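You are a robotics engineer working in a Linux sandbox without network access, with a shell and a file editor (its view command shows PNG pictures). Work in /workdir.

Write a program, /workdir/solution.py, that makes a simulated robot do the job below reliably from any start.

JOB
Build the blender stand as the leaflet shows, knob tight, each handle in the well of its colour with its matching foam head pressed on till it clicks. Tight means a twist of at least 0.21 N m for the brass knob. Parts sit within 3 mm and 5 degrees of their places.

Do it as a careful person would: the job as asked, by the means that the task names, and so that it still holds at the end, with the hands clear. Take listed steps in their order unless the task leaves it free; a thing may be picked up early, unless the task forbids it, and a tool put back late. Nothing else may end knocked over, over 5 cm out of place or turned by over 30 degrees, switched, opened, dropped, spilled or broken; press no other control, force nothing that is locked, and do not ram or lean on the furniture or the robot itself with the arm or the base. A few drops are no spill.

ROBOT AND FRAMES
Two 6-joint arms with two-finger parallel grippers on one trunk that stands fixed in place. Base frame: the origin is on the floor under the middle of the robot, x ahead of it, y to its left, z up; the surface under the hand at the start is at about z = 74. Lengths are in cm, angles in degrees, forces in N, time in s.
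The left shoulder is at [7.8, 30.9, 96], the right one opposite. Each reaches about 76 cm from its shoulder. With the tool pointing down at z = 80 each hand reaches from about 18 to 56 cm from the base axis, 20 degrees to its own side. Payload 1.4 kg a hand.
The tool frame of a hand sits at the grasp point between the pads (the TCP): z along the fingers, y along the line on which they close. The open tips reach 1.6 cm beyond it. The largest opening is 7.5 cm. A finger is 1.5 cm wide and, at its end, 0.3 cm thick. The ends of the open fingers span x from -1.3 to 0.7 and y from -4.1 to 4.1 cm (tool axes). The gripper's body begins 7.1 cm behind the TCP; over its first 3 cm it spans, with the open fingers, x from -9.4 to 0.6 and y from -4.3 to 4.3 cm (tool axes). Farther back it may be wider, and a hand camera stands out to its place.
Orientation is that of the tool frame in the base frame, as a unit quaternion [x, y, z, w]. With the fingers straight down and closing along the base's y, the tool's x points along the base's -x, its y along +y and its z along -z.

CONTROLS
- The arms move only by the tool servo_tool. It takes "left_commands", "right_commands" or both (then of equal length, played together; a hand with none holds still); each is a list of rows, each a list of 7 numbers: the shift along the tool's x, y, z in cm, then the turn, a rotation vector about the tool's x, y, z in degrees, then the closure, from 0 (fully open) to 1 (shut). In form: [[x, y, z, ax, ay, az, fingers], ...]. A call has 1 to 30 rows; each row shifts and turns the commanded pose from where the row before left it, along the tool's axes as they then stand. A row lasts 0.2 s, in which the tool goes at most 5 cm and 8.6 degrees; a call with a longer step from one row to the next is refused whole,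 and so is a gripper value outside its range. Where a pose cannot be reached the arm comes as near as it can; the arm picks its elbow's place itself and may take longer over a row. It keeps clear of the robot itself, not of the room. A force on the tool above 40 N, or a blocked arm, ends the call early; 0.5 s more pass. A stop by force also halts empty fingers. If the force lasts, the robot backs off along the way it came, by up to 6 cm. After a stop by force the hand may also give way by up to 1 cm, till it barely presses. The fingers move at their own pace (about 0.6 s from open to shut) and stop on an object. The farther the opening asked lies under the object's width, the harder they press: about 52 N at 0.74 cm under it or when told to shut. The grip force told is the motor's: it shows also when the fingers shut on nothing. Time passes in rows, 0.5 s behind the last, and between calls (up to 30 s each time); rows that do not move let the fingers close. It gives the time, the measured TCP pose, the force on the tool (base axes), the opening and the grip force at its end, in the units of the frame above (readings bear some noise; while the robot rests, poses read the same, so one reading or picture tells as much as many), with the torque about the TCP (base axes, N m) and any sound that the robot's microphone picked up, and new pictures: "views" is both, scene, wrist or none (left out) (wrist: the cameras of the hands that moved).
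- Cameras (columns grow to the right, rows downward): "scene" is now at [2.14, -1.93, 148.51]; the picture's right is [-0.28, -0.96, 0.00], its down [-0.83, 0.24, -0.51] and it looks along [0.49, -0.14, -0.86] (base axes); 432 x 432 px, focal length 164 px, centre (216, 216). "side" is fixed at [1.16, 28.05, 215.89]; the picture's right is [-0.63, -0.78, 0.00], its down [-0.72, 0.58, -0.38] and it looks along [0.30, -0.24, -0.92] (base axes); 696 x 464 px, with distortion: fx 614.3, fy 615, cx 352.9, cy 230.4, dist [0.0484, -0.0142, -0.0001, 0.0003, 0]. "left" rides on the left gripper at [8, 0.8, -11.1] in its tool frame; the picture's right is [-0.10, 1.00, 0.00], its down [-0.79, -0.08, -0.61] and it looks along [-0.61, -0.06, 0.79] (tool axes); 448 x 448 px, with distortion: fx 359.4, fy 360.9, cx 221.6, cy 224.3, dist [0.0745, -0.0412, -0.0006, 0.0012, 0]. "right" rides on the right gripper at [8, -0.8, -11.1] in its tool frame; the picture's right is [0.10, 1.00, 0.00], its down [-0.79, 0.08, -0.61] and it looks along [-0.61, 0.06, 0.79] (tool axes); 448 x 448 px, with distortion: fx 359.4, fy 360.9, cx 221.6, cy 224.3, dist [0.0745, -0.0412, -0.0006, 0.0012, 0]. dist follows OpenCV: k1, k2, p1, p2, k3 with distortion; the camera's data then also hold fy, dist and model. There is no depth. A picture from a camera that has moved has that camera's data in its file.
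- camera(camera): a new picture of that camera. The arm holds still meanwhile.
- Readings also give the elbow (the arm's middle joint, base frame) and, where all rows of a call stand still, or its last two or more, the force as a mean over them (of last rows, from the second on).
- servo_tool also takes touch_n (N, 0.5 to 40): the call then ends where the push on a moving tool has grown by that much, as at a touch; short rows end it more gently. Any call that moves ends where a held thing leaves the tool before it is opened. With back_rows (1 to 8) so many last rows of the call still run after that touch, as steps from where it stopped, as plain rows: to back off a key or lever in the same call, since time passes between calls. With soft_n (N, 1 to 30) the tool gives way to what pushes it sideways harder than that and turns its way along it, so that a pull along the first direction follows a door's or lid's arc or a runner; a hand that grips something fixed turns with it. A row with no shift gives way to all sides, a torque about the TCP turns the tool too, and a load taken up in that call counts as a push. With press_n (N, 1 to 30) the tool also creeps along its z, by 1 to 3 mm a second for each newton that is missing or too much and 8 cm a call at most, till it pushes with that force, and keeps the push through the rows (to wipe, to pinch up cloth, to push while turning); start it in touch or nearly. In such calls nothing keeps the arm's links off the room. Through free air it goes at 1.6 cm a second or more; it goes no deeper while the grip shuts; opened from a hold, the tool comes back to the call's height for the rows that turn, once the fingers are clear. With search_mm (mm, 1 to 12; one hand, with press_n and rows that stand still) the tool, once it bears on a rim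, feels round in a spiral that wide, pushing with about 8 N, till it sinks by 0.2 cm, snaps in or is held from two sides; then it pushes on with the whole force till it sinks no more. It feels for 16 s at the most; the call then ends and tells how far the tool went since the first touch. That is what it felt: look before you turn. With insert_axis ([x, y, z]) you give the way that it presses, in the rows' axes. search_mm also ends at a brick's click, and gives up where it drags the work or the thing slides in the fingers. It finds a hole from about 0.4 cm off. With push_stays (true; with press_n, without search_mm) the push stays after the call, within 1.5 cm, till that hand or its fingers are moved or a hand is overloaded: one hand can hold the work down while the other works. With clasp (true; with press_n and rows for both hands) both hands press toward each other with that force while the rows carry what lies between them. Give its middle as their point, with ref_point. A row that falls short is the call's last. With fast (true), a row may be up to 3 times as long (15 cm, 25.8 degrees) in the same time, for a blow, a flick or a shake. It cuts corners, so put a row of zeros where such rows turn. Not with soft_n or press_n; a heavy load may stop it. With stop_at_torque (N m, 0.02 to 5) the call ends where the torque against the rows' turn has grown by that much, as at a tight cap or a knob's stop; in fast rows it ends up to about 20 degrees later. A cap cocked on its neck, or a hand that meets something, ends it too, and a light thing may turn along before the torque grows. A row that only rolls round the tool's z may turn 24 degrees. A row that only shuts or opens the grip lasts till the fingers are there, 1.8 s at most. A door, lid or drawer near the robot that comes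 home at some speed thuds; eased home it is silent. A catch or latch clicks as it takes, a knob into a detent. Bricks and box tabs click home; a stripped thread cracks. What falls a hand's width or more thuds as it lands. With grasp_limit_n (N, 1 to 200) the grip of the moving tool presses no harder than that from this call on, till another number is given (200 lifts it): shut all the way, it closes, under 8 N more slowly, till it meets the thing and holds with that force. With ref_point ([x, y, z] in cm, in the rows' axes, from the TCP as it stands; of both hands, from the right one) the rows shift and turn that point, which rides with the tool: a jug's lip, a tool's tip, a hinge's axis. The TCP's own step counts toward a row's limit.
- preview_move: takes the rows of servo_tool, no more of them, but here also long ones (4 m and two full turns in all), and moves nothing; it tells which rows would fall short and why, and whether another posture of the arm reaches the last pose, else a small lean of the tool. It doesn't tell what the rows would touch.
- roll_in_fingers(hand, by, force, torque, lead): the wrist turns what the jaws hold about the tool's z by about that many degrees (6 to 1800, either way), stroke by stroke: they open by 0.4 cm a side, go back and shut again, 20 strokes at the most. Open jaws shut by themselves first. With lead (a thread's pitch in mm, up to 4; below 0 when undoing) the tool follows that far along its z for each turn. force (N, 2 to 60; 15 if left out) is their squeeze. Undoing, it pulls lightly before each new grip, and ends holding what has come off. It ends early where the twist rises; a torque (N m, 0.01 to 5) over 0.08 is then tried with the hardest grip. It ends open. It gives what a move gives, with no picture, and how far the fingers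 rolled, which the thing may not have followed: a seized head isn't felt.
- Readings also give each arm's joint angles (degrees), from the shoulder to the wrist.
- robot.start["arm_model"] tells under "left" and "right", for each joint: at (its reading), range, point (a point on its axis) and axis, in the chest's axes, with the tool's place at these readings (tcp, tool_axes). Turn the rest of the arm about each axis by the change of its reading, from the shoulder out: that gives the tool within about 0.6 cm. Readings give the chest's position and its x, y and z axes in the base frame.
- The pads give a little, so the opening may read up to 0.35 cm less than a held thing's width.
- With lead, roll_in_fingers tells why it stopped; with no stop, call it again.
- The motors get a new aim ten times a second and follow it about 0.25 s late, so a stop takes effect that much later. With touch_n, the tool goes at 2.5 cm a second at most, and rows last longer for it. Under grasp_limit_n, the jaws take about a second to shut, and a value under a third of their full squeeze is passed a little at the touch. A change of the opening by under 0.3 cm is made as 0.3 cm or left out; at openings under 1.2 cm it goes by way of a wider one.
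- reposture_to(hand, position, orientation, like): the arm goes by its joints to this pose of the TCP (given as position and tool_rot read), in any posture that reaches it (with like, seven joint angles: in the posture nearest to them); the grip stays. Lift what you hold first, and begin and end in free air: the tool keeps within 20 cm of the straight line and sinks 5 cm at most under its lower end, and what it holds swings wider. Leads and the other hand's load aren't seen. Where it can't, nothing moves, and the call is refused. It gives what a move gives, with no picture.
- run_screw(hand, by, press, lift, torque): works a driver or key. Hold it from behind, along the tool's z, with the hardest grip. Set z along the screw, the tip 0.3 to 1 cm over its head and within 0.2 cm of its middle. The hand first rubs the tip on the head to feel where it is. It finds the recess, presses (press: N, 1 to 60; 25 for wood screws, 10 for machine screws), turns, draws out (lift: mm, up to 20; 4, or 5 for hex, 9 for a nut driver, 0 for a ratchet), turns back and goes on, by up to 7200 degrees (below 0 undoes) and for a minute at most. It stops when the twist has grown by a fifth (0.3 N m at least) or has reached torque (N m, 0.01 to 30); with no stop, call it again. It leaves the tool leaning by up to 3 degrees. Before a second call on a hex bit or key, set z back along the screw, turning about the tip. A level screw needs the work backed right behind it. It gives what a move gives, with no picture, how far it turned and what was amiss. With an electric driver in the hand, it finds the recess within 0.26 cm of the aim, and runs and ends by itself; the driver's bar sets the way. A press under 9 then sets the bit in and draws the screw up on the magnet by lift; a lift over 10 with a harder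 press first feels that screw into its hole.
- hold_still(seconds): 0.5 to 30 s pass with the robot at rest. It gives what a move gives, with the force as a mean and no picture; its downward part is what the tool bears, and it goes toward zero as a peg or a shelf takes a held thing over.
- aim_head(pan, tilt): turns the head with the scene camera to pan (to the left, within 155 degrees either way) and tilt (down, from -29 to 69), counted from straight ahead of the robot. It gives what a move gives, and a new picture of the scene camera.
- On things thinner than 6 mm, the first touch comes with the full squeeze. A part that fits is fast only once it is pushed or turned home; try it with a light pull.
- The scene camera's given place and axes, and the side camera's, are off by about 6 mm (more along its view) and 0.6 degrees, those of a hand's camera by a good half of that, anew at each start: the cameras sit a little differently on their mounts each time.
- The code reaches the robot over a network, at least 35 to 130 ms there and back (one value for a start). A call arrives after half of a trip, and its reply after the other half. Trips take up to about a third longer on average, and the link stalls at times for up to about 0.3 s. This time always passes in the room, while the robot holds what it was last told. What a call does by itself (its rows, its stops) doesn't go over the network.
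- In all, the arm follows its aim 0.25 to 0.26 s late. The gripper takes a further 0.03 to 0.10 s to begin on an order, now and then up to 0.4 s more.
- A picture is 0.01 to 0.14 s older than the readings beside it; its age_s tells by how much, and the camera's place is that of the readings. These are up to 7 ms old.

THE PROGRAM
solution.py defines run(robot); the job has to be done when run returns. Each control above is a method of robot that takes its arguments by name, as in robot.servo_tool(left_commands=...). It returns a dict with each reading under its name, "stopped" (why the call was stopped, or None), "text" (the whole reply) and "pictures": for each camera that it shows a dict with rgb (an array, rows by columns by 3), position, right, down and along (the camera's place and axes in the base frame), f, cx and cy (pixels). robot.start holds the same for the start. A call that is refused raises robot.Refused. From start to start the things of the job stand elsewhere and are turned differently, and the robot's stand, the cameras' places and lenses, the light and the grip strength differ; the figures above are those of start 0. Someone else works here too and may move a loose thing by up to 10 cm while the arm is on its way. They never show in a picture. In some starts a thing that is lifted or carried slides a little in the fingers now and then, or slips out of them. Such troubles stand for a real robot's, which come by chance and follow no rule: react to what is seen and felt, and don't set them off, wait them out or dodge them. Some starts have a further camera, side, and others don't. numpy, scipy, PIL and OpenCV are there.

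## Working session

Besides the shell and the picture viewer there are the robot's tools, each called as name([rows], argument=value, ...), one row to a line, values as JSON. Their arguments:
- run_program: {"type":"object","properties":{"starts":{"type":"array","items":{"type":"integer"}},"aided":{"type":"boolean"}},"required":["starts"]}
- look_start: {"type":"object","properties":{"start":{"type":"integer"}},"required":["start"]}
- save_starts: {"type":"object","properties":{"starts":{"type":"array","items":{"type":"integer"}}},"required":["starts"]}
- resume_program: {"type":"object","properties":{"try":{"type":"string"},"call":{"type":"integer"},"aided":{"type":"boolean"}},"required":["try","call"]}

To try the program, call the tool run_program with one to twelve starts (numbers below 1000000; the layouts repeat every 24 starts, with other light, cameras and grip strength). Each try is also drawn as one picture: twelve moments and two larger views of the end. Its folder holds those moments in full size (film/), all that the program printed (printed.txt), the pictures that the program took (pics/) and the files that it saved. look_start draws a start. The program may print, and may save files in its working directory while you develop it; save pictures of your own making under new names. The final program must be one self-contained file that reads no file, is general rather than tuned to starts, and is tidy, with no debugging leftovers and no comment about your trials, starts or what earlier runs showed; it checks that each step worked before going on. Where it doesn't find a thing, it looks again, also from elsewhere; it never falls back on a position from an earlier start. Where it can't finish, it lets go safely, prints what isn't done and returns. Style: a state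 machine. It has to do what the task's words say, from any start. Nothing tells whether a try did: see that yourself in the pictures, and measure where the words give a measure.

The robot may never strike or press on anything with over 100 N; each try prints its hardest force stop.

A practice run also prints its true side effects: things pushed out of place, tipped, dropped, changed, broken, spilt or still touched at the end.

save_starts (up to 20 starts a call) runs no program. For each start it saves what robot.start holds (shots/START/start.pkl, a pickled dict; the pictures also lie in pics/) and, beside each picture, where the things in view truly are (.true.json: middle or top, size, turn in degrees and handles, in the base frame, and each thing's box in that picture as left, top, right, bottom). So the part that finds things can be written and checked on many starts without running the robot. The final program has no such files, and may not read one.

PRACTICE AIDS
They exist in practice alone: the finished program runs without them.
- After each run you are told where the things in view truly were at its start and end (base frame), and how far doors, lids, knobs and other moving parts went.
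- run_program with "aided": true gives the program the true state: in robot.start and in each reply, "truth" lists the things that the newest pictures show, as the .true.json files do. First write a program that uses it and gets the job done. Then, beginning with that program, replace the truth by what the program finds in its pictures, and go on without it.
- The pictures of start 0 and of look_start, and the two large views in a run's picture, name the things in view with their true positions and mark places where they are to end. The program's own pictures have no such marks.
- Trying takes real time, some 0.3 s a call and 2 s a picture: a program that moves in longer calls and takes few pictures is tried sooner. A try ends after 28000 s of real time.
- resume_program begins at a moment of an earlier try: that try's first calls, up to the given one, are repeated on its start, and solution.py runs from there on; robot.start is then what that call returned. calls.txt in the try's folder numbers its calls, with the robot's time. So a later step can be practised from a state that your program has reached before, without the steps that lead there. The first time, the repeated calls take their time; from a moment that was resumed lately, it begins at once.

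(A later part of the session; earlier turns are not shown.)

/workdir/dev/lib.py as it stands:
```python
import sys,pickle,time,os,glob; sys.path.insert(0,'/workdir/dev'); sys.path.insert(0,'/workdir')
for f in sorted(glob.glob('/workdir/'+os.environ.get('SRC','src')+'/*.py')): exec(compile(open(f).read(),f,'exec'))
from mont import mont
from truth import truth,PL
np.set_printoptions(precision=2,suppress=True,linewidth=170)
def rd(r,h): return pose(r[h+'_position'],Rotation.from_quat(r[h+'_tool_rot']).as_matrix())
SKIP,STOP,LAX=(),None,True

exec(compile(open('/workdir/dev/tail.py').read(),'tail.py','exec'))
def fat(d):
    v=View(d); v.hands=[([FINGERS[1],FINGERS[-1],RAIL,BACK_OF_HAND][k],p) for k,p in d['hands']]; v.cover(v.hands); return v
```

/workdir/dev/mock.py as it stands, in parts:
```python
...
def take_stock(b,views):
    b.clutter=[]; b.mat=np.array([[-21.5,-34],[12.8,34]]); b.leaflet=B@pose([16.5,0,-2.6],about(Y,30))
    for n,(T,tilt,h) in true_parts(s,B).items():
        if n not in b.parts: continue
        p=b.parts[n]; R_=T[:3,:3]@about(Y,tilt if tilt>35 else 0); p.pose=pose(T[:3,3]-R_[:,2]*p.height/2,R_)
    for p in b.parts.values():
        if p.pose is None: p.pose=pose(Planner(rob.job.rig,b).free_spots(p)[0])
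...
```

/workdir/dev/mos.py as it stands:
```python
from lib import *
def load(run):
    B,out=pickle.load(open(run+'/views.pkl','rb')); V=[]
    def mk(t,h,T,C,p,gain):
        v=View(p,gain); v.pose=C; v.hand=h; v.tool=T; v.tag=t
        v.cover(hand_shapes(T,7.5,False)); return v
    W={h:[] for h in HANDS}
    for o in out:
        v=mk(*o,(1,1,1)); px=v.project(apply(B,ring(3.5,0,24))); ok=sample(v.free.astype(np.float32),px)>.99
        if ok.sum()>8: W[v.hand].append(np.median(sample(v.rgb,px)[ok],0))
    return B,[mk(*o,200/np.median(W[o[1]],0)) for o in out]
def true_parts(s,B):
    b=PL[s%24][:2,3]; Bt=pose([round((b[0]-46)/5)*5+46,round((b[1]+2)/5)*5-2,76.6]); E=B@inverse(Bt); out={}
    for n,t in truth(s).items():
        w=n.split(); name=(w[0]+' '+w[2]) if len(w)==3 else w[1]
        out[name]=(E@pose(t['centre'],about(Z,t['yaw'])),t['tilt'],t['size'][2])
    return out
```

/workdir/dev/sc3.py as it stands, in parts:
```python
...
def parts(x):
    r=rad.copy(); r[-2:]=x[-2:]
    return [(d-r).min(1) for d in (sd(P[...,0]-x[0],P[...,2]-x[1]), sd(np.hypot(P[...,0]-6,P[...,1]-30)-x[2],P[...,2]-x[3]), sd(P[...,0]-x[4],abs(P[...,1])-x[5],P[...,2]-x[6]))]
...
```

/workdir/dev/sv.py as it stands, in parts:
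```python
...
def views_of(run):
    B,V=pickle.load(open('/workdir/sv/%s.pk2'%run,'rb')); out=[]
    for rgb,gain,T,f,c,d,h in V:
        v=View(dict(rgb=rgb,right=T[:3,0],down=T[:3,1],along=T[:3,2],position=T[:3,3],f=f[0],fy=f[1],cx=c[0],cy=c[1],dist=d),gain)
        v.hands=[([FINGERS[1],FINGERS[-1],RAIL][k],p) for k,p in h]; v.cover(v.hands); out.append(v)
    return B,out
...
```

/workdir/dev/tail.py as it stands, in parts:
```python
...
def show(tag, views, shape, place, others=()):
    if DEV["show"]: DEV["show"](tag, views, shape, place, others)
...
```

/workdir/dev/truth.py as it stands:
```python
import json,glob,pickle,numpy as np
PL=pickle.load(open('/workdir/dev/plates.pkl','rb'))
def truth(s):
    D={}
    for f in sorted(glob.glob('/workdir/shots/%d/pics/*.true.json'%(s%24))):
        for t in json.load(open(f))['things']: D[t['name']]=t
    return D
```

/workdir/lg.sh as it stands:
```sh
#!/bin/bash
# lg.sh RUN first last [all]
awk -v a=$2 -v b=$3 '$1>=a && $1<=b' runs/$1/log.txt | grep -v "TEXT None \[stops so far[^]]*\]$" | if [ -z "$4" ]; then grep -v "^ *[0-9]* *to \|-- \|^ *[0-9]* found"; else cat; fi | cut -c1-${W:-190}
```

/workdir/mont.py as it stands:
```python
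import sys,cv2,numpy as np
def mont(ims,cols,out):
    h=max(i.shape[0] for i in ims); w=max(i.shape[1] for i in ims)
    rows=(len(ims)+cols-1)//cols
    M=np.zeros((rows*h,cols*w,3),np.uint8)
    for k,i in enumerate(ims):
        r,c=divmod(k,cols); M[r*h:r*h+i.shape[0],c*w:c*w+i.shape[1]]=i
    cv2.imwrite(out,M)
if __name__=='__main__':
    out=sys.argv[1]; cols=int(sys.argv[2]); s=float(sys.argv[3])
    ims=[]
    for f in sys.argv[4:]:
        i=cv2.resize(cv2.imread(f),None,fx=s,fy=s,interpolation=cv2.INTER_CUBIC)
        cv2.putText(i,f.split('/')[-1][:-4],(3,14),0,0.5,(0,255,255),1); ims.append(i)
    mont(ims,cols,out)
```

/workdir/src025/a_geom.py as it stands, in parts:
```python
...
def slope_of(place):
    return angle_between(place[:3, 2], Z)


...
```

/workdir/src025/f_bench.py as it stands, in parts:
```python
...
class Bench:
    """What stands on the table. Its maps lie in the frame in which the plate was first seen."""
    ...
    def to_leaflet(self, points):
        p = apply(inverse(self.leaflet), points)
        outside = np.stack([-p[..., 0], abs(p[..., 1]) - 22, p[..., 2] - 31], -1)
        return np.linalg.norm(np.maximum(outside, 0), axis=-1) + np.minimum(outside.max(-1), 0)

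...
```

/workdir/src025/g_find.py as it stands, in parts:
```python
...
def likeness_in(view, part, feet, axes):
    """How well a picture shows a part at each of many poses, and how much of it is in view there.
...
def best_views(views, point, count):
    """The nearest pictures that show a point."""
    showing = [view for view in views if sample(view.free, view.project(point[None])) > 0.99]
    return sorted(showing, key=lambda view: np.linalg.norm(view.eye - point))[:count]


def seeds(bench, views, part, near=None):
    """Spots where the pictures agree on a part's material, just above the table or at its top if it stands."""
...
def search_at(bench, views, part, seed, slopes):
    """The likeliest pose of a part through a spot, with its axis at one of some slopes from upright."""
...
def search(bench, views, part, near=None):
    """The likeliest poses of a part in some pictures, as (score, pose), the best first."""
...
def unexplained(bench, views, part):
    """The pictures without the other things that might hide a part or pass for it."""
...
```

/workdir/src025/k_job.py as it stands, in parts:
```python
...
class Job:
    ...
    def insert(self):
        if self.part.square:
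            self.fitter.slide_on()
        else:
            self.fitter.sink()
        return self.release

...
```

```bash
cd /workdir; W=220 ./lg.sh 029_start110 0 75 all | head -90; cat dev/t64.py; cat dev/sv.py
```

```text
   0 -- survey 
  54 plate [52.00 -2.94 76.60] -1.26 16 [[-0.75 0.58 -0.29 -3.27 0.11 -1.17] [-2.53 0.57 0.18 -0.87 -2.96 -0.30]]
  54 rack [-15.60 22.40 0.40] 0.27
  54 rack [-6.00 22.40 0.40] 0.25
  54 found disc 0.90 [57.16 -23.41 75.85] 0.00
  54 found blue handle 0.74 [48.44 11.57 79.09] 0.00
  54 found yellow handle 0.87 [36.34 6.27 78.95] 0.00
  54 found knob 0.85 [54.80 12.95 75.92] 0.00
  54 found teal head 0.86 [36.27 -25.88 76.03] 0.00
  54 found blue head 0.86 [31.50 -25.18 76.03] 0.00
  54 found purple head 0.85 [34.50 0.17 75.90] 0.00
  54 found pink head 0.86 [34.30 -33.12 75.88] 0.00
  54 found red head 0.83 [34.29 -6.48 75.89] 0.00
  54 found orange head 0.79 [50.99 -37.73 75.65] 0.00
  54 found yellow head 0.87 [55.42 -36.63 75.81] 0.00
  54 found green head 0.89 [36.81 -19.90 75.96] 0.00
  54 found sleeve 0.87 [67.29 1.42 75.07] 87.27
  54 found teal handle 0.36 [53.80 49.28 78.38] 0.00
  54 found purple handle 0.53 [49.01 26.66 78.88] 0.00
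  54 found pink handle 0.71 [53.04 18.99 78.87] 0.00
  54 found red handle 0.63 [54.01 25.22 78.88] 0.00
  54 found orange handle 0.62 [32.15 18.88 78.93] 0.00
  54 found green handle 0.69 [43.00 29.27 79.11] 0.00
  54 found spacer 0.64 [43.03 19.90 76.42] 0.00
  54 shut in []
  54 -- choose 
  54 -- locate spacer
  59 inspect spacer [42.95 19.98 74.83] slope 0.05 yaw -34.08 share 0.69 64 like 0.62 [0.04 0.05 0.04 3.22 74.27 0.05] [1.30 1.31 1.30 0.86 0.69 1.31]
  59   bore [0.89 0.81]
  59 -- plan spacer
  59 -- approach spacer
  59 pick left cost 3.01 angles [-21.11 24.74 129.08 -2.99 -20.23 -31.70] tilt 34.98
  62   sought [-0.05 -0.04 -0.08 0.60 0.11 -0.35] 0.65 61 was 0.66 62 0.58
  62   sought [-0.06 -0.05 -0.07 0.54 0.17 -0.35] 0.65 61 was 0.66 62 0.57
  62 hover [-0.07 -0.01 -0.07] share 0.66 62
  62 -- descend spacer
  66 -- grasp spacer
  68 grasp: miss [-0.04 -0.07 -0.01 0.16 0.10 -0.02] gap 2.62 of 2.80 force [1.66 -0.92 2.95] moved [-0.01 -0.00 0.00 0.06 -0.15 -0.09] sag [0.00 -0.05 -0.21 0.08 0.01 0.01]
  69 -- heft spacer
  70 held [-0.11 -0.07 -0.05 -1.31 -0.06 -0.08] share 0.76 55 gap 2.62
  70 -- carry spacer
  71 INJECTED drop of spacer [42.69 19.98 82.91]
  73 -- heft spacer
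  74   sought [-0.85 -1.96 -1.74 -9.67 -1.72 -0.11] 0.07 7 was 0.00 0 0.24
  74   sought [0.00 0.00 0.00 0.00 0.00 0.00] 0.00 0 was 0.00 0 0.20
  74 PRINT Trouble: the spacer isn't in the hand as it should be.
  74 -- recover spacer
  75 -- choose spacer
  75 -- locate spacer
"""survey replay: sightings, gains, finds"""
from replay import *
import lib
for run in sys.argv[1:]:
    print(run); n=[int(l.split()[0]) for l in open('/workdir/runs/'+run+'/log.txt') if ' plate ' in l][0]
    logs=[]; old=vars(lib)['log']
    job=Job(Replay('/workdir/runs/'+run,n)); DEV['job']=job; vars(lib)['log']=lambda *a: logs.append(a)
    job.survey(); vars(lib)['log']=old
    new={a[1]:a for a in logs if a[0]=='found'}; P=[a for a in logs if a[0]=='plate'][0]
    print('  new',P[1],round(P[2],2),P[3],[a.gain for a in job.rig.arms]); print('  old',[l for l in open('/workdir/runs/'+run+'/log.txt') if ' plate ' in l][0][11:45])
    for l in open('/workdir/runs/'+run+'/log.txt'):
        m=re.match(r' *\d+ found (.*) (\d\.\d\d) \[(.*)\] (.*)',l)
        if m and (m[1] not in new or np.linalg.norm(np.array(m[3].split(),float)-new[m[1]][3])>1): print('  DIFF',l.strip(),new.get(m[1]))
"""sv.py RUN: saves the survey views of a run"""
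from replay import *
import lib
class Stop(BaseException): pass
def grab(run):
    def ts(bench,views):
        pickle.dump((bench.plate,[(v.rgb,v.gain,v.pose,v.focal,v.centre,v.dist,[([FINGERS[1],FINGERS[-1],RAIL].index(s),p) for s,p in v.hands]) for v in views]),open('/workdir/sv/%s.pk2'%run,'wb')); raise End()
    vars(lib)['take_stock']=ts; replay('/workdir/runs/'+run,10**9,10**9,quiet=True)
def views_of(run):
    B,V=pickle.load(open('/workdir/sv/%s.pk2'%run,'rb')); out=[]
    for rgb,gain,T,f,c,d,h in V:
        v=View(dict(rgb=rgb,right=T[:3,0],down=T[:3,1],along=T[:3,2],position=T[:3,3],f=f[0],fy=f[1],cx=c[0],cy=c[1],dist=d),gain)
        v.hands=[([FINGERS[1],FINGERS[-1],RAIL][k],p) for k,p in h]; v.cover(v.hands); out.append(v)
    return B,out
if __name__=='__main__': grab(sys.argv[1])
```

```bash
cd /workdir; ls runs/029_start110 runs/029_start110/pics | head -60; ls sv | head -50; cat dev/pic.py; cat dev/replay.py
```

```text
runs/029_start110:
calls.txt
film
film.png
log.pkl
log.txt
pics
printed.txt
solution.py

runs/029_start110/pics:
000_left.json
000_left.png
000_right.json
000_right.png
000_scene.json
000_scene.png
000_side.json
000_side.png
006_scene.json
006_scene.png
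008_left.json
008_left.png
011_left.json
011_left.png
013_left.json
013_left.png
016_left.json
016_left.png
018_left.json
018_left.png
021_left.json
021_left.png
023_left.json
023_left.png
026_left.json
026_left.png
028_left.json
028_left.png
030_left.json
030_left.png
033_left.json
033_left.png
035_left.json
035_left.png
039_right.json
039_right.png
042_right.json
042_right.png
044_right.json
044_right.png
047_right.json
047_right.png
049_right.json
049_right.png
052_right.json
052_right.png
054_right.json
054_right.png
057_right.json
015_start13.pkl
015_start18.pkl
015_start20.pkl
015_start3.pkl
015_start7.pkl
015_start9.pkl
016_start0.pk2
016_start13.pk2
016_start18.pk2
016_start20.pk2
016_start4.pk2
016_start9.pk2
017_start15.pk2
017_start36.pk2
017_start41.pk2
017_start6.pk2
019_start48.pk2
019_start49.pk2
019_start50.pk2
019_start51.pk2
019_start52.pk2
019_start58.pk2
019_start59.pk2
019_start60.pk2
019_start62.pk2
019_start64.pk2
019_start65.pk2
019_start70.pk2
022_start90.pk2
import sys,glob,pickle,os,cv2; sys.path.insert(0,'/workdir')
from mont import mont
# pic.py RUN call[:cam] ... -> v/show.png (whole pictures)
run='/workdir/runs/'+sys.argv[1]; L=pickle.load(open(run+'/log.pkl','rb'))
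num=dict(zip([i for i,l in enumerate(L) if l[2]['pictures']],sorted({int(os.path.basename(f).split('_')[0]) for f in glob.glob(run+'/pics/*.png')})))
ims=[]
for a in sys.argv[2:]:
    i=int(a.split(':')[0]); i=max(k for k in num if k<=i)
    for c in L[i][2]['pictures']:
        if ':' in a and c[0]!=a.split(':')[1][0]: continue
        im=cv2.resize(cv2.imread('%s/pics/%03d_%s.png'%(run,num[i],c)),(448,448)); im=(255*(im/255.)**0.7).astype('uint8'); cv2.putText(im,'%d %s'%(i,c),(3,16),0,.6,(0,0,255),2); ims.append(im)
mont(ims,min(3,len(ims)),'/workdir/v/show.png')
"""replay.py RUN [first last]: runs the current source on a recorded try; draws the fits of calls first..last into v/show.png"""
from lib import *
import lib
class End(BaseException): pass
class Replay:
    class Refused(Exception): pass
    def __init__(s,run,last=10**9):
        s.run=run; s.L=pickle.load(open(run+'/log.pkl','rb')); s.num=dict(zip([i for i,l in enumerate(s.L) if l[2]['pictures']],sorted({int(os.path.basename(f).split('_')[0]) for f in glob.glob(run+'/pics/*.png')}))); s.i=0; s.last=last; s.start=s.get(0)
    def get(s,i):
        r=dict(s.L[i][2]); r['pictures']={c:dict(p,rgb=cv2.imread('%s/pics/%03d_%s.png'%(s.run,s.num[i],c))[...,::-1].copy()) for c,p in r['pictures'].items()}
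        return r
    def __getattr__(s,name):
        def call(**kw):
            if name=='reposture_to' and s.i+1<len(s.L) and s.L[s.i+1][0]!=name: return s.get(s.i)
            s.i+=1
            if s.i>=len(s.L) or s.i>s.last: raise End()
            n,k,_=s.L[s.i]
            if n!=name or set(k)!=set(kw): print('DIVERGED at',s.i); raise End()
            DEV['n']=s.i; return s.get(s.i)
        return call
def overlay(view,shape,place,others=(),half=3.2,size=330):
    c=apply(place,np.mean([p.middle for p in shape.pieces],0)); half=max(half,max(p.radius+np.linalg.norm(apply(place,p.middle)-c) for p in shape.pieces)*1.15)
    px=view.project(c); k=size/2/(half*view.focal[0]/np.linalg.norm(c-view.eye))
    M=np.array([[-k,0,size/2+k*px[0]],[0,-k,size/2+k*px[1]]])
    im=cv2.warpAffine(np.clip(view.rgb*getattr(view,"gain",1),0,255).astype(np.uint8)[...,::-1].copy(),M,(size,size),flags=cv2.INTER_CUBIC)
    for sh,pl,col in [(s,p,(0,255,255)) for s,p in others]+[(shape,place,(255,0,255))]:
        for pts,_,_,_ in sh.marks(view,pl,view.hands+[(s,p) for s,p in list(others)+[(shape,place)] if s is not sh]):
            for q in view.project(apply(pl,pts))@M[:,:2].T+M[:,2]: cv2.circle(im,tuple(np.rint(q).astype(int).tolist()),1,col,-1)
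    return im
def replay(run,first=0,last=10**9,tags=None,quiet=False,out='/workdir/v/show.png',cols=5):
    ims=[]
    def sh(tag,views,shape,place,others):
        if DEV['n']>=first and (tags is None or tag in tags):
            for v in views:
                im=overlay(v,shape,place,others); cv2.putText(im,'%d %s'%(DEV['n'],tag),(3,14),0,.5,(0,0,255),2); ims.append(im)
    DEV['show']=sh; job=Job(Replay(run,last)); DEV['job']=job
    g=vars(lib); old=g['log']; g['log']=lambda *a: old(*a) if DEV['n']>=first and not quiet else None
    try: job.run()
    except End: pass
    g['log']=old
    if ims: mont(ims[:30],cols,out)
    return job
if __name__=='__main__':
    a=sys.argv; replay('/workdir/runs/'+a[1],int(a[2]) if len(a)>2 else 0,int(a[3]) if len(a)>3 else 10**9,a[4].split(',') if len(a)>4 else None,quiet=True)
```

```bash
cd /workdir/dev; python3 - <<'E'
import sys,cv2,glob
sys.path.insert(0,'/workdir')
from mont import mont
fs=sorted(glob.glob('/workdir/runs/029_start110/pics/0[0-3]*_left.png'))[1:]
ims=[cv2.imread(f) for f in fs[:12]]
mont(ims,4,'/workdir/v/show.png')
E
time python3 sv.py 029_start110
```

```text
real	0m8.864s
user	0m7.710s
sys	0m0.367s
```

View /workdir/v/show.png

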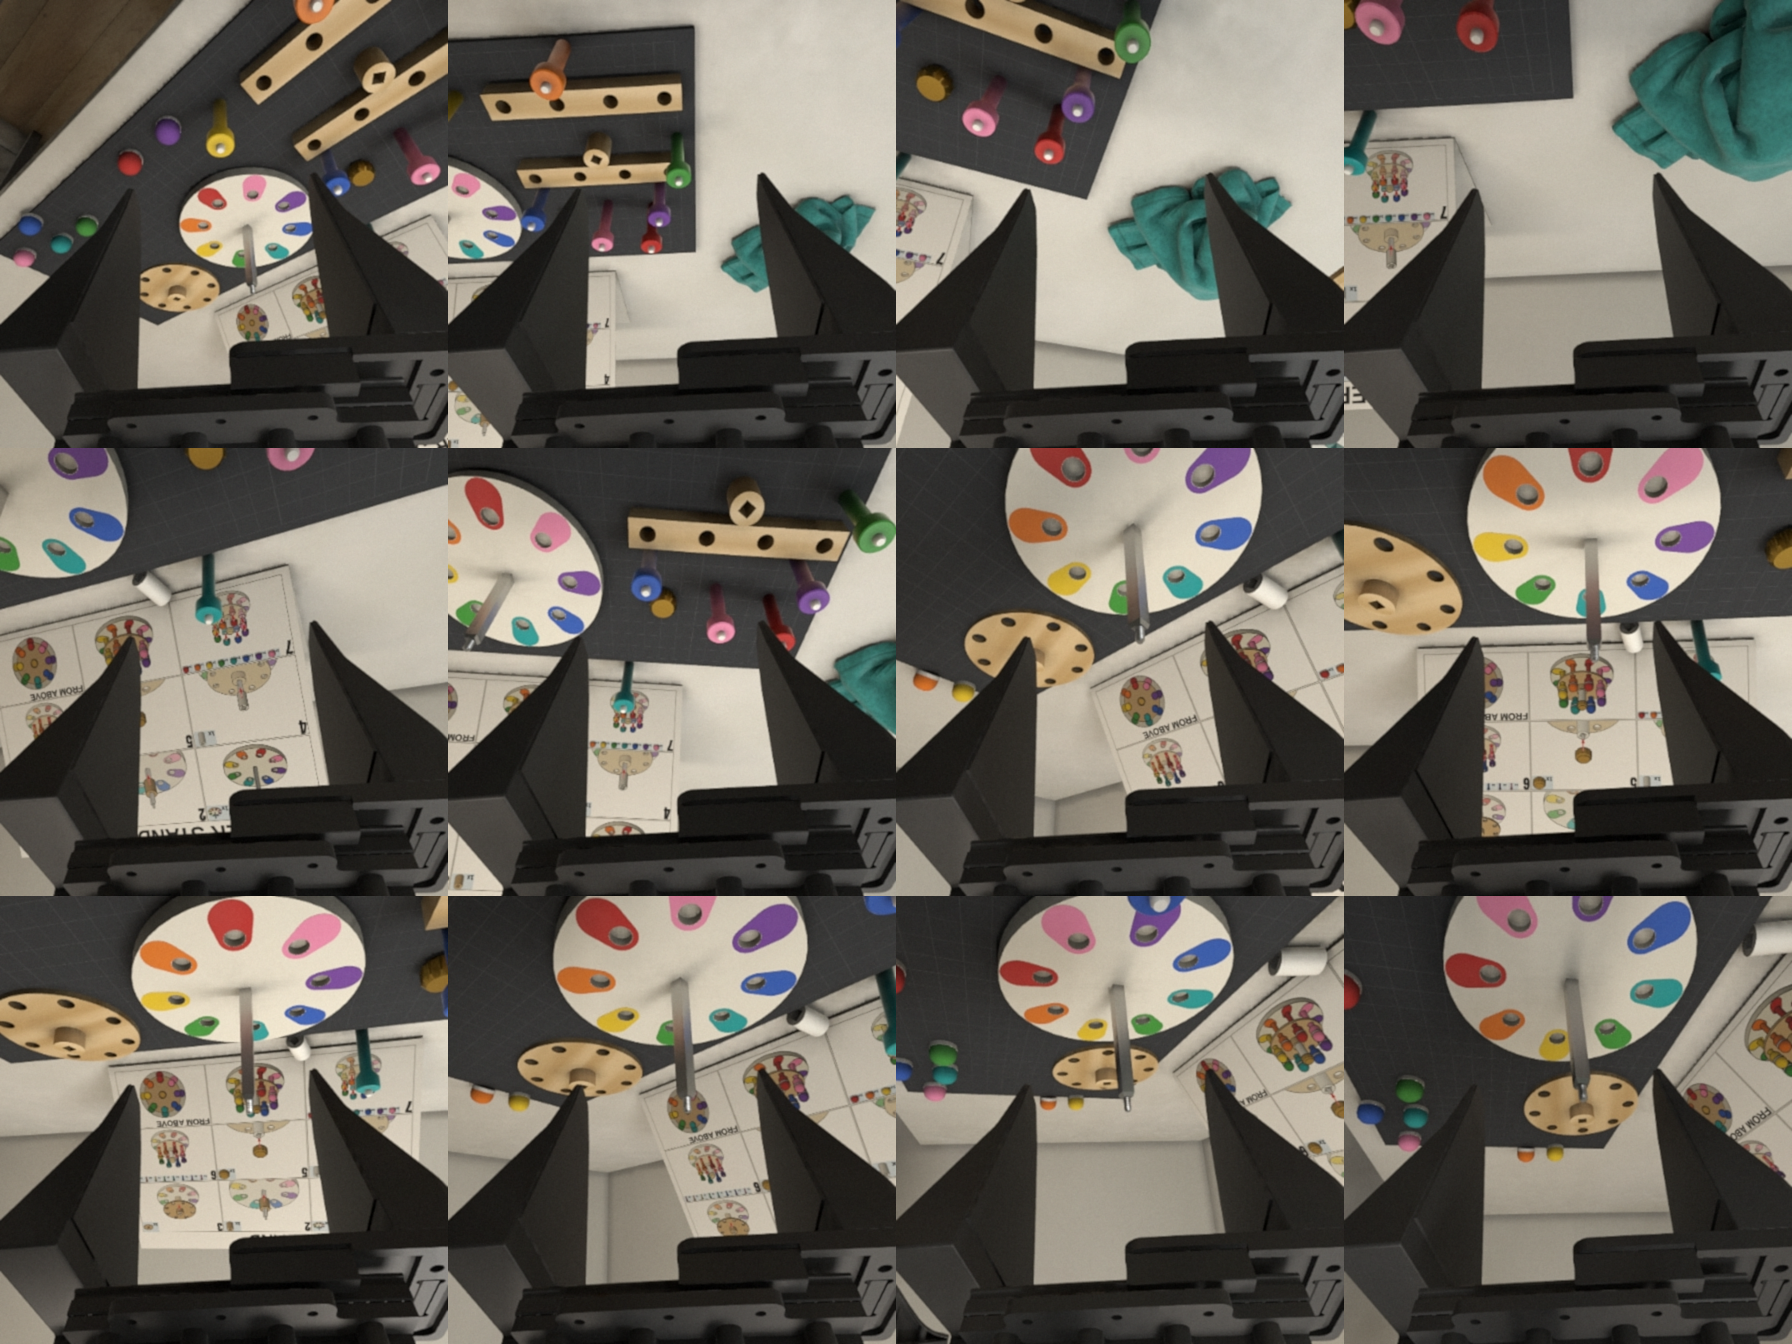

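```bash
cd /workdir/dev; cat lib.py; cat > t66.py <<'E'
from sv import *
import lib
B,V=views_of(sys.argv[1]); name=sys.argv[2]
bench=Bench(B); take_stock(bench,V)
part=bench.parts[name]; part.pose=None
U=unexplained(bench,V,part)
print('mat',bench.mat,'leaflet',bench.leaflet[:3,3])
for s in seeds(bench,U,part): print('seed',s, search_at(bench,U,part,s,[0]))
for sc,pl in search(bench,U,part)[:8]: print(round(sc,2),pl[:3,3],slope_of(pl))
if len(sys.argv)>3:
    p=np.array([float(a) for a in sys.argv[3:6]]); r=search_at(bench,U,part,p,[0]); print('at truth',r, bench.to_leaflet(r[1]+Z*4))
    for v in best_views(U,r[1]+4*Z,6): print(v.eye, likeness_in(v,part,r[1][None],r[2][None]))
E
python3 t66.py 029_start110 "teal handle" 64.9 10 76
```

```text
import sys,pickle,time,os,glob; sys.path.insert(0,'/workdir/dev'); sys.path.insert(0,'/workdir')
for f in sorted(glob.glob('/workdir/'+os.environ.get('SRC','src')+'/*.py')): exec(compile(open(f).read(),f,'exec'))
from mont import mont
from truth import truth,PL
np.set_printoptions(precision=2,suppress=True,linewidth=170)
def rd(r,h): return pose(r[h+'_position'],Rotation.from_quat(r[h+'_tool_rot']).as_matrix())
SKIP,STOP,LAX=(),None,True

exec(compile(open('/workdir/dev/tail.py').read(),'tail.py','exec'))
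def fat(d):
    v=View(d); v.hands=[([FINGERS[1],FINGERS[-1],RAIL,BACK_OF_HAND][k],p) for k,p in d['hands']]; v.cover(v.hands); return v
   0 rack [-15.60 22.40 0.40] 0.27
   0 rack [-6.00 22.40 0.40] 0.25
   0 found disc 0.90 [57.16 -23.41 75.85] 0.00
   0 found blue handle 0.74 [48.44 11.57 79.09] 0.00
   0 found yellow handle 0.87 [36.34 6.27 78.95] 0.00
   0 found knob 0.85 [54.80 12.95 75.92] 0.00
   0 found teal head 0.86 [36.27 -25.88 76.03] 0.00
   0 found blue head 0.86 [31.50 -25.18 76.03] 0.00
   0 found purple head 0.85 [34.50 0.17 75.90] 0.00
   0 found pink head 0.86 [34.30 -33.12 75.88] 0.00
   0 found red head 0.83 [34.29 -6.48 75.89] 0.00
   0 found orange head 0.79 [50.99 -37.73 75.65] 0.00
   0 found yellow head 0.87 [55.42 -36.63 75.81] 0.00
   0 found green head 0.89 [36.81 -19.90 75.96] 0.00
   0 found sleeve 0.87 [67.29 1.42 75.07] 87.27
   0 found teal handle 0.36 [53.80 49.28 78.38] 0.00
   0 found purple handle 0.53 [49.01 26.66 78.88] 0.00
   0 found pink handle 0.71 [53.04 18.99 78.87] 0.00
   0 found red handle 0.63 [54.01 25.22 78.88] 0.00
   0 found orange handle 0.62 [32.15 18.88 78.93] 0.00
   0 found green handle 0.69 [43.00 29.27 79.11] 0.00
   0 found spacer 0.64 [43.03 19.90 76.42] 0.00
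mat [[-21.6 -34. ]
 [ 12.8  34. ]] leaflet [69.28 -4.52 74.  ]
seed [56.35 49.78 75.7 ] (np.float64(0.38590134744071386), array([55.15, 51.05, 73.91]), array([0., 0., 1.]))
seed [68.46 36.31 75.7 ] (np.float64(0.3374896172916731), array([66.99, 36.45, 73.87]), array([0., 0., 1.]))
seed [73.38 41.8  75.7 ] (np.float64(0.20390505481363877), array([72.98, 41.  , 74.  ]), array([0., 0., 1.]))
seed [71.31 38.64 75.7 ] (np.float64(0.21314041172122147), array([72.11, 39.44, 74.  ]), array([0., 0., 1.]))
seed [62.49 37.64 75.7 ] (np.float64(0.36551453672965806), array([62.02, 37.23, 74.15]), array([0., 0., 1.]))
seed [73.47 45.8  75.7 ] (np.float64(0.1631812447386928), array([73.07, 46.6 , 74.  ]), array([0., 0., 1.]))
seed [51.48 46.28 82.45] (np.float64(0.37165719689816806), array([52.59, 47.63, 73.85]), array([0., 0., 1.]))
seed [52.73 48.66 82.45] (np.float64(0.41486601712956594), array([53.8 , 49.28, 74.15]), array([0., 0., 1.]))
seed [55.02 43.8  82.45] (np.float64(0.03693994372046836), array([55.82, 43.  , 74.  ]), array([0., 0., 1.]))
seed [57.66 36.54 82.45] (np.float64(0.33351277383526035), array([58.59, 37.78, 74.15]), array([0., 0., 1.]))
seed [68.28 46.31 82.45] (np.float64(0.1492814166908849), array([69.08, 45.51, 74.  ]), array([0., 0., 1.]))
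seed [61.11 47.67 82.45] (np.float64(0.1780160802138933), array([60.31, 48.47, 74.  ]), array([0., 0., 1.]))
0.39 [55.15 51.05 73.91] 0.0
0.36 [53.8  49.28 74.15] 0.0
0.33 [58.59 37.78 74.15] 0.0
0.26 [52.59 47.63 73.85] 0.0
0.16 [58.62 56.53 74.55] 81.79798683038669
0.14 [67.61 34.49 74.51] 74.48785035402875
0.11 [66.55 34.37 75.79] 94.29278204920234
0.09 [71.68 35.78 74.81] 83.37249575179757
at truth (np.float64(0.6586510504527605), array([66.41,  8.89, 73.85]), array([0., 0., 1.])) 4.966246906629788
[ 40.32  19.11 102.72] (array([0.72]), array([1.], dtype=float32))
[ 37.3  -11.28 100.7 ] (array([0.68]), array([1.], dtype=float32))
[ 41.11  31.5  106.01] (array([0.7]), array([0.81], dtype=float32))
[ 32.21 -14.1   95.77] (array([0.67]), array([1.], dtype=float32))
[26.05 -2.35 95.16] (array([0.7]), array([0.77], dtype=float32))
[24.62  0.51 95.17] (array([0.7]), array([0.87], dtype=float32))
```

```bash
cd /workdir; for d in runs/019* runs/02[0-9]*; do n=$(grep -c " found " $d/log.txt); echo "$(basename $d) n=$n $(grep ' found ' $d/log.txt | awk '{for(i=1;i<=NF;i++) if($i ~ /^0\.[0-9][0-9]$/){ if($i<0.62) printf "%s %s %s; ", $3,($4~/^0/?"":$4),$i; break}}') $(grep 'shut in' $d/log.txt | cut -c6-)"; done; ls sv/*.pk2 | wc -l; cat dev/t3.py | head -30
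```

```text
019_start48 n=20 knob  0.57; sleeve  0.54;  shut in []
019_start49 n=20 red handle 0.59; orange handle 0.53; sleeve  0.53;  shut in []
019_start50 n=20 orange handle 0.58; sleeve  0.57;  shut in []
019_start51 n=20  shut in [purple head]
019_start52 n=20 red handle 0.60;  shut in []
019_start58 n=20  shut in []
019_start59 n=20  shut in [yellow head]
019_start60 n=20 purple handle 0.61;  shut in []
019_start62 n=20 purple handle 0.52; orange handle 0.61; spacer  0.53;  shut in []
019_start64 n=20  shut in [orange head]
019_start65 n=20 sleeve  0.47;  shut in []
019_start70 n=20 teal handle 0.53; orange handle 0.55;  shut in [yellow head]
020_start64 n=20  shut in [orange head]
021_start62 n=20 purple handle 0.53; red handle 0.55; orange handle 0.60; spacer  0.54;  shut in []
021_start64 n=20  shut in [orange head]
022_start77 n=20 orange handle 0.32;  shut in []
022_start78 n=20 purple handle 0.60; green handle 0.56;  shut in []
022_start79 n=20  shut in []
022_start80 n=20 orange handle 0.56;  shut in []
022_start81 n=20  shut in []
022_start85 n=20 purple handle 0.56; orange handle 0.52; green handle 0.55;  shut in []
022_start87 n=20 orange handle 0.49; green handle 0.57; knob  0.37;  shut in []
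022_start90 n=20 orange handle 0.52; sleeve  0.57;  shut in [disc]
022_start91 n=20 teal handle 0.61; purple handle 0.57;  shut in []
022_start92 n=20  shut in []
022_start93 n=20 teal handle 0.58; pink handle 0.51; orange handle 0.58; orange head 0.58;  shut in []
022_start95 n=20 orange handle 0.55;  shut in []
023_start100 n=20 red handle 0.59;  shut in []
023_start104 n=20 red handle 0.60; orange handle 0.49; green handle 0.59;  shut in []
023_start107 n=20  shut in [yellow head]
023_start109 n=20 orange handle 0.48; green handle 0.60;  shut in []
023_start114 n=20 orange handle 0.48; sleeve  0.56;  shut in []
023_start118 n=20 orange handle 0.45;  shut in [yellow head]
023_start82 n=20  shut in []
023_start86 n=20 purple handle 0.56;  shut in []
023_start88 n=20 red handle 0.55;  shut in [orange head]
023_start96 n=20 knob  0.53; sleeve  0.56;  shut in []
023_start97 n=20 orange handle 0.50;  shut in []
023_start98 n=20 orange handle 0.56; sleeve  0.59;  shut in []
024_start106 n=20 pink handle 0.60;  shut in []
024_start110 n=0  
029_start110 n=20 teal handle 0.36; purple handle 0.53;  shut in []
029_start258 n=20 teal handle 0.57; orange handle 0.55; sleeve  0.58;  shut in []
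029_start272 n=20 orange handle 0.50; green handle 0.61;  shut in []
24
from mos import *
class R: pass
for s in map(int,sys.argv[1:]):
    r=R(); r.start=pickle.load(open('/workdir/shots/%d/start.pkl'%s,'rb')); rig=Rig(r)
    b0=PL[s][:2,3]; B=pose([round((b0[0]-46)/5)*5+46,round((b0[1]+2)/5)*5-2,76.6]); b=Bench(B); b.clutter=[]
    b.mat=np.array([[-21.5,-34],[12.8,34]]); b.leaflet=B@pose([16.5,0,-2.6],about(Y,30))
    f='/workdir/runs/008_start%d/bench.pkl'%s
    if os.path.exists(f): d=pickle.load(open(f,'rb')); b.leaflet=B@inverse(d['plate'])@d['leaflet']; b.clutter=d['clutter']
    for n,(T,tilt,h) in true_parts(s,B).items():
        if n not in b.parts: continue
        p=b.parts[n]; p.keyed=tilt<25 or not p.square; R_=T[:3,:3]@about(Y,tilt if tilt>35 else 0); p.pose=pose(T[:3,3]-R_[:,2]*p.height/2,R_)
    P=Planner(rig,b); out=[]; t0=time.time()
    si=[p for p in b.parts.values() if P.shut_in(p)]
    for p in si:
        c=P.pick(p,True); c.arm.load=Load(p,inverse(c.grip)); pl,seat=P.put(c.arm,True); c.arm.load=None; out.append('EARLY %s c%.0f t%.0f'%(p.name,c.cost,angle_between((c.pose@c.grip)[:3,2],-Z))); p.pose=pose(pl[:3,3]*[1,1,0]+[0,0,74.8]) if slope_of(pl)<30 else pl; p.keyed=slope_of(pl)<30 or not p.square
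    for n,p in b.parts.items():
        if p.pose is not None:
            try:
                c=P.pick(p)
                if c is None: bl=P.blocker(p); out.append('%s BLOCKED by %s'%(n,bl and bl.name)); p.pose=b.seat(p); continue
                c.arm.load=Load(p,inverse(c.grip)); pl,seat=P.put(c.arm); c.arm.load=None
                T=c.pose@c.grip; tilt=angle_between(T[:3,2],-Z)
                if c.cost>5 or not seat: out.append('%s %s c%.0f t%.0f%s'%(n,c.arm.hand[0],c.cost,tilt,'' if seat else ' DOWN%.0f'%angle_between(pl[:3,2],Z)))
            except Trouble as e: out.append(str(e).upper())
        p.pose=b.seat(p); p.seated=True
    print(s,B[:2,3],'; '.join(out),'%.0fs'%(time.time()-t0),flush=True)
```

```bash
cd /workdir; W=230 ./lg.sh 029_start110 75 2000 all | grep -v "^ *[0-9]* *to \|bore\|sight:" | sed -n '60,260p'
```

```text
 186 -- insert disc
 206 -- release disc
 208 -- check disc
 209 check disc [0.02 -0.00 0.10] slope 0.05 yaw -0.09 share 0.93 176 sz 0.02 [0.10 4.00]
 209 -- choose disc
 209 -- locate sleeve
 214 inspect sleeve [69.15 2.19 75.04] slope 89.31 yaw -79.87 share 0.87 69 like 0.90 [89.56 89.30 16.32 89.31 89.51 14.83] [1.64 1.64 0.81 1.67 1.66 0.75]
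 214 -- plan sleeve
 214 -- approach sleeve
 214 pick left cost 26.31 angles [-24.17 77.71 38.60 19.45 2.78 2.61] tilt 44.31
 217 hover [-0.06 -0.42 -0.01] share 0.81 54
 217 -- descend sleeve
 221 -- grasp sleeve
 223 grasp: miss [-0.03 0.14 0.09 -0.63 -0.02 -0.08] gap 2.01 of 2.20 force [-0.79 0.99 3.18] moved [-0.14 0.06 0.11 -0.17 -0.36 0.02] sag [-0.04 -0.07 0.38 -0.65 -0.37 -0.04]
 224 -- heft sleeve
 225   sought [0.15 0.11 0.53 0.46 -8.64 -0.30] 0.29 13 was 0.69 25 0.64
 225   sought [-0.18 0.21 1.72 -1.53 -6.07 3.97] 0.46 23 was 0.69 25 0.55
 225 held [0.03 0.17 -0.05 0.13 -1.17 -0.00] share 0.69 25 gap 2.01
 225 -- carry sleeve
 226 INJECTED drop of sleeve [68.91 0.45 82.79]
 228 -- heft sleeve
 229   sought [-0.02 0.02 -0.21 -0.48 -2.15 -1.03] 0.30 7 was 0.38 9 0.59
 229   sought [0.02 0.00 0.16 -0.30 -5.51 -0.09] 0.28 9 was 0.38 9 0.57
 229 PRINT Trouble: the sleeve isn't in the hand as it should be.
 229 -- recover sleeve
 230 -- choose sleeve
 230 -- locate sleeve
 236 seek 0.86 [65.98 2.36 75.25] 87.79
 240 inspect sleeve [66.07 1.97 74.66] slope 81.94 yaw 45.75 share 0.83 67 like 0.85 [82.13 81.94 7.23 56.93 81.67 10.90] [1.57 1.57 0.91 1.15 1.57 1.11]
 240 -- plan sleeve
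 240 -- approach sleeve
 240 pick left cost 13.15 angles [-18.84 80.44 38.61 14.63 11.98 -78.79] tilt 47.50
 243 hover [0.20 0.28 -0.02] share 0.89 57
 243 -- descend sleeve
 249 -- draw_nearer sleeve
 250   rake -0.30 miss [-0.02 0.02 -0.32] F [-9.21 3.17 3.15]
 251   rake 0.00 miss [-0.05 0.03 -0.14] F [-7.78 2.35 3.37]
 252   rake 0.30 miss [-0.02 0.02 -0.12] F [-6.99 2.15 3.25]
 253   rake 0.60 miss [0.05 -0.05 0.14] F [-8.09 2.76 4.12]
 254   rake 0.90 miss [0.18 -0.13 0.38] F [-3.01 0.90 3.72]
 255   raked [-3.48 1.30 0.53] F [5.50 -1.70 -2.00]
 257 -- choose sleeve
 257 -- locate sleeve
 261 inspect sleeve [65.11 2.61 74.92] slope 75.91 yaw 35.23 share 0.72 55 like 0.68 [82.77 79.51 8.71 51.74 75.91 14.19] [0.32 0.70 0.84 1.09 1.30 1.01]
 267 seek 0.81 [65.74 2.61 75.25] 86.09
 271 inspect sleeve [65.98 1.95 74.94] slope 89.27 yaw 57.74 share 0.91 71 like 0.93 [89.04 89.27 13.72] [1.73 1.74 0.90]
 271 -- plan sleeve
 271 -- approach sleeve
 271 pick left cost 15.82 angles [-18.88 80.49 39.00 14.19 11.99 -78.78] tilt 47.50
 274 hover [0.06 0.24 0.12] share 0.77 51
 274 -- descend sleeve
 278 -- draw_nearer sleeve
 279   rake -0.30 miss [-0.11 0.02 -0.06] F [-10.97 3.42 3.20]
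 280   rake 0.00 miss [-0.14 0.02 -0.09] F [-13.24 4.45 3.42]
 281   rake 0.30 miss [-0.11 0.02 -0.02] F [-11.73 3.86 3.36]
 282   rake 0.60 miss [-0.04 -0.02 0.11] F [-13.00 4.17 4.19]
 283   rake 0.90 miss [0.18 -0.13 0.37] F [-12.62 3.58 5.10]
 284   raked [-4.28 1.83 -0.10] F [9.50 -3.10 -5.70]
 286 -- choose sleeve
 286 -- locate sleeve
 290 inspect sleeve [65.39 2.88 75.63] slope 50.41 yaw 13.20 share 0.43 22 like 0.57 [71.06 60.07 0.01 50.41 53.52 6.57] [0.48 0.75 0.89 0.90 0.64 0.82]
 296 seek 0.83 [65.61 2.54 75.27] 90.31
 300 inspect sleeve [66.02 2.05 74.76] slope 88.91 yaw 57.08 share 0.89 68 like 0.91 [88.91 88.42 7.29] [1.70 1.66 0.82]
 300 -- plan sleeve
 300 -- approach sleeve
 300 pick left cost 15.63 angles [-18.79 80.63 39.07 13.97 11.99 -78.78] tilt 47.50
 303 hover [-0.10 0.19 0.26] share 0.77 51
 303 -- descend sleeve
 307 -- draw_nearer sleeve
 308   rake -0.30 miss [-0.13 0.05 -0.08] F [-10.13 2.85 2.89]
 309   rake 0.00 miss [-0.10 0.06 -0.07] F [-13.31 3.57 3.72]
 310   rake 0.30 miss [-0.02 0.08 -0.05] F [-13.43 3.68 3.29]
 311   rake 0.60 miss [0.12 0.04 0.13] F [-4.29 1.01 3.71]
 312   rake 0.90 miss [0.20 -0.02 0.37] F [-0.03 -0.31 3.89]
 313   raked [-3.65 1.64 0.48] F [8.70 -4.40 -2.40]
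 315 -- choose sleeve
 315 -- locate sleeve
 319 inspect sleeve [66.19 2.06 75.73] slope 68.04 yaw 88.81 share 0.48 29 like 0.63 [73.96 68.04 18.12 48.49 85.92 18.13] [0.33 1.01 0.94 0.88 0.84 0.92]
 325 seek 0.82 [65.65 2.47 75.00] 85.92
 329 inspect sleeve [69.32 0.00 74.70] slope 86.87 yaw 65.89 share 0.77 58 like 0.87 [86.87 84.99 13.38 85.05 85.62 16.13] [1.54 1.53 0.78 1.51 1.54 0.83]
 329 -- plan sleeve
 329 -- approach sleeve
 329 pick left cost 15.52 angles [-18.90 81.26 35.72 19.20 11.45 -78.31] tilt 45.00
 332 hover [0.10 -0.18 0.21] share 0.80 49
 332 -- descend sleeve
 337 -- draw_nearer sleeve
 338   rake -0.30 miss [0.10 -0.03 -0.04] F [-9.61 3.40 2.77]
 339   rake 0.00 miss [-0.05 0.02 0.03] F [0.39 -0.14 2.69]
 340   rake 0.30 miss [-0.05 0.01 -0.10] F [-11.20 3.78 3.54]
 341   rake 0.60 miss [0.11 -0.06 0.13] F [-12.72 4.27 4.80]
 342   rake 0.90 miss [0.24 -0.13 0.41] F [-12.32 4.18 4.64]
 343   raked [-3.45 1.65 0.48] F [9.20 -3.50 -1.60]
 345 -- choose sleeve
 345 -- locate sleeve
 349 inspect sleeve [64.79 6.05 76.82] slope 78.81 yaw -9.92 share 0.48 43 like 0.60 [77.35 72.07 17.67 78.81 82.32 0.01] [0.31 0.91 0.88 0.98 0.94 0.77]
 355 seek 0.82 [65.60 2.78 75.25] 87.77
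 359 inspect sleeve [65.81 2.19 74.75] slope 89.41 yaw 59.34 share 0.83 64 like 0.86 [89.46 88.78 14.75 85.89 89.41 13.00] [1.59 1.58 0.83 1.56 1.59 0.79]
 359 -- plan sleeve
 359 -- approach sleeve
 359 pick left cost 13.09 angles [-18.84 82.42 33.61 20.13 11.40 -78.36] tilt 45.00
 362 hover [-0.17 -0.01 0.30] share 0.89 55
 362 -- descend sleeve
 368 -- draw_nearer sleeve
 369   rake -0.30 miss [-0.02 0.14 -0.11] F [-12.94 4.26 3.10]
 370   rake 0.00 miss [-0.05 0.07 0.13] F [-0.03 0.67 2.57]
 371   rake 0.30 miss [-0.07 0.06 -0.04] F [-11.66 3.83 3.16]
 372   rake 0.60 miss [0.02 -0.04 0.18] F [-11.44 4.15 4.11]
 373   rake 0.90 miss [0.10 -0.09 0.45] F [-6.84 2.05 4.52]
 374   raked [-3.72 1.76 0.56] F [10.00 -3.10 -1.90]
 376 -- choose sleeve
 376 -- locate sleeve
 380 inspect sleeve [65.79 2.89 75.91] slope 65.08 yaw 23.94 share 0.56 34 like 0.63 [81.70 77.49 6.97 65.08 84.44 0.01] [0.36 0.73 0.45 1.09 0.98 0.63]
 380 -- plan sleeve
 380 -- approach sleeve
 380 pick left cost 11.02 angles [-14.52 65.46 73.52 -11.55 25.68 -52.58] tilt 56.78
 383   sought [-0.10 0.09 0.22 3.09 -4.34 0.08] 0.29 14 was 0.47 21 0.62
 383   sought [-0.18 0.02 -0.13 2.79 -4.16 -0.03] 0.40 19 was 0.47 21 0.59
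 383 hover [0.53 -0.06 0.16] share 0.47 21
 383 -- descend sleeve
 387 -- grasp sleeve
 389 grasp: miss [-0.03 0.04 -0.10 0.23 -0.10 0.04] gap 0.00 of 2.20 force [-2.74 0.79 2.51] moved [-0.01 0.03 -0.01 -0.10 -0.08 -0.07] sag [-0.23 0.06 0.21 -0.59 -0.22 -0.05]
 389 PRINT Trouble: the fingers missed the sleeve.
 389 -- recover sleeve
 390 -- choose sleeve
 390 -- locate sleeve
 394 inspect sleeve [65.12 2.78 74.84] slope 85.93 yaw 89.97 share 0.76 60 like 0.87 [75.17 85.93 0.00 82.19 88.16 16.62] [1.22 1.53 0.78 1.41 0.98 0.72]
 394 -- plan sleeve
 394 -- approach sleeve
 394 pick left cost 5.78 angles [-17.87 75.57 48.93 9.20 12.08 -78.69] tilt 47.50
 397 hover [0.14 0.16 -0.13] share 0.84 54
 397 -- descend sleeve
 402 -- draw_nearer sleeve
 403   rake -0.30 miss [-0.09 0.10 -0.07] F [-10.89 3.26 3.23]
 404   rake 0.00 miss [-0.16 -0.09 -0.01] F [-13.02 4.46 3.73]
 405   rake 0.30 miss [-0.09 -0.14 0.09] F [-5.94 1.96 2.94]
 406   rake 0.60 miss [0.01 -0.19 0.32] F [-9.29 2.89 3.76]
 407   rake 0.90 miss [0.26 -0.35 0.55] F [-12.12 3.69 5.29]
 408   raked [-4.41 1.77 -0.16] F [8.80 -3.20 -4.10]
 410 -- choose sleeve
 410 -- locate sleeve
 414 inspect sleeve [66.33 2.87 75.95] slope 71.51 yaw 143.64 share 0.54 36 like 0.68 [75.07 71.51 0.00 59.42 81.49 0.02] [0.24 1.12 0.50 0.87 0.77 0.84]
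 420 seek 0.84 [65.28 2.95 74.95] 85.09
 424 inspect sleeve [68.98 2.13 74.99] slope 76.97 yaw 126.45 share 0.68 48 like 0.64 [76.97 77.09 0.01 82.75 77.22 15.55] [1.21 1.19 0.77 1.11 1.18 0.61]
 424 -- plan sleeve
 424 -- approach sleeve
 424 pick left cost 5.68 angles [-17.52 73.05 54.41 3.75 12.68 -79.12] tilt 50.00
 427 hover [0.28 -0.03 -0.47] share 0.83 49
 427 -- descend sleeve
 431 -- draw_nearer sleeve
 432   rake -0.30 miss [-0.01 -0.02 -0.03] F [-10.78 3.86 3.62]
 433   rake 0.00 miss [-0.00 -0.03 0.20] F [-4.23 1.11 3.12]
 434   rake 0.30 miss [-0.03 -0.01 -0.02] F [-11.25 2.89 4.15]
 435   rake 0.60 miss [0.05 -0.04 0.02] F [-9.21 3.06 3.95]
 436   rake 0.90 miss [0.15 -0.01 0.17] F [-8.55 2.37 3.98]
 437   rake 1.20 miss [0.24 -0.04 0.44] F [-5.56 1.54 3.79]
 438   raked [-4.11 1.90 -0.21] F [8.30 -3.30 -4.50]
 440 -- choose sleeve
 440 -- locate sleeve
 444 inspect sleeve [64.57 6.02 76.70] slope 82.13 yaw -6.58 share 0.40 36 like 0.56 [87.74 76.01 10.40 82.13 85.32 13.30] [0.15 0.73 0.49 0.87 0.74 0.68]
 450 seek 0.81 [65.24 3.04 74.97] 87.16
 454 inspect sleeve [64.76 2.97 75.06] slope 86.09 yaw 50.61 share 0.73 61 like 0.78 [85.34 86.09 0.01 87.51 86.56 10.33] [1.30 1.42 0.72 1.20 1.39 0.70]
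 454 -- plan sleeve
 454 -- locate knob
 458 inspect knob [54.55 13.10 74.87] slope 0.00 yaw -0.00 share 0.93 158 like 0.67 [0.00 0.00 0.00 38.80 60.94 138.56 173.55 0.00] [1.59 1.60 1.60 1.07 1.16 1.18 1.24 1.59]
 458 -- plan knob
 458 -- approach knob
 458 pick left cost 7.05 angles [-19.13 60.98 59.88 44.40 2.80 10.51] tilt 15.00
 461 hover [-0.07 0.13 -0.06] share 0.88 85
 461 -- descend knob
 465 -- grasp knob
 467 grasp: miss [-0.09 0.05 0.00 0.14 0.14 0.17] gap 2.89 of 2.96 force [-9.33 3.25 3.08] moved [-0.04 -0.01 0.07 0.12 0.26 -0.01] sag [0.03 0.50 -0.50 0.16 0.14 0.09]
 468 -- heft knob
 469 held [0.02 -0.06 -0.10 0.25 0.26 0.00] share 0.95 80 gap 2.89
 469 -- carry knob
 470 INJECTED drop of knob [54.38 13.09 82.23]
 472 -- heft knob
 473   sought [-2.28 1.35 -1.09 0.58 4.15 2.89] 0.14 16 was 0.00 0 0.22
 473   sought [-2.45 1.92 -0.54 15.95 -4.70 -5.69] 0.21 24 was 0.00 0 0.20
 473 PRINT Trouble: the knob isn't in the hand as it should be.
 473 -- recover knob
 474 -- choose knob
 474 -- locate sleeve
 478 inspect sleeve [69.37 2.31 74.91] slope 89.68 yaw 84.63 share 0.76 58 like 0.88 [88.58 89.68 14.18 80.15 80.41 0.01] [1.54 1.54 0.74 1.49 1.46 0.83]
 478 -- plan sleeve
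 478 -- approach sleeve
 478 pick left cost 14.06 angles [-22.73 71.93 54.29 4.26 5.30 1.46] tilt 49.72
 481 hover [-0.31 -0.02 0.04] share 0.80 52
 481 -- descend sleeve
 485 -- grasp sleeve
 487 grasp: miss [0.21 0.05 0.28 -0.19 -0.03 -0.22] gap 2.01 of 2.20 force [-5.94 1.63 6.27] moved [-0.17 0.01 0.12 -0.03 -0.59 -0.55] sag [0.01 0.18 0.22 -0.66 0.11 -0.21]
 488 -- heft sleeve
 489 held [0.22 0.05 -0.18 -0.78 -2.91 -0.00] share 0.82 32 gap 2.01
 489 -- carry sleeve
 489 put False [38.62 -3.61 74.90] slope 5.00 angles [-61.59 68.78 53.26 69.01 -29.94 70.88] tilt 31.73
 491 PRINT Trouble: the left arm fell short.
 491 -- recover sleeve
 493 PRINT Trouble: the left arm fell short.
 493 -- recover sleeve
 495 PRINT Trouble: the left arm fell short.
 495 -- recover sleeve
 497 PRINT Trouble: the left arm fell short.
```

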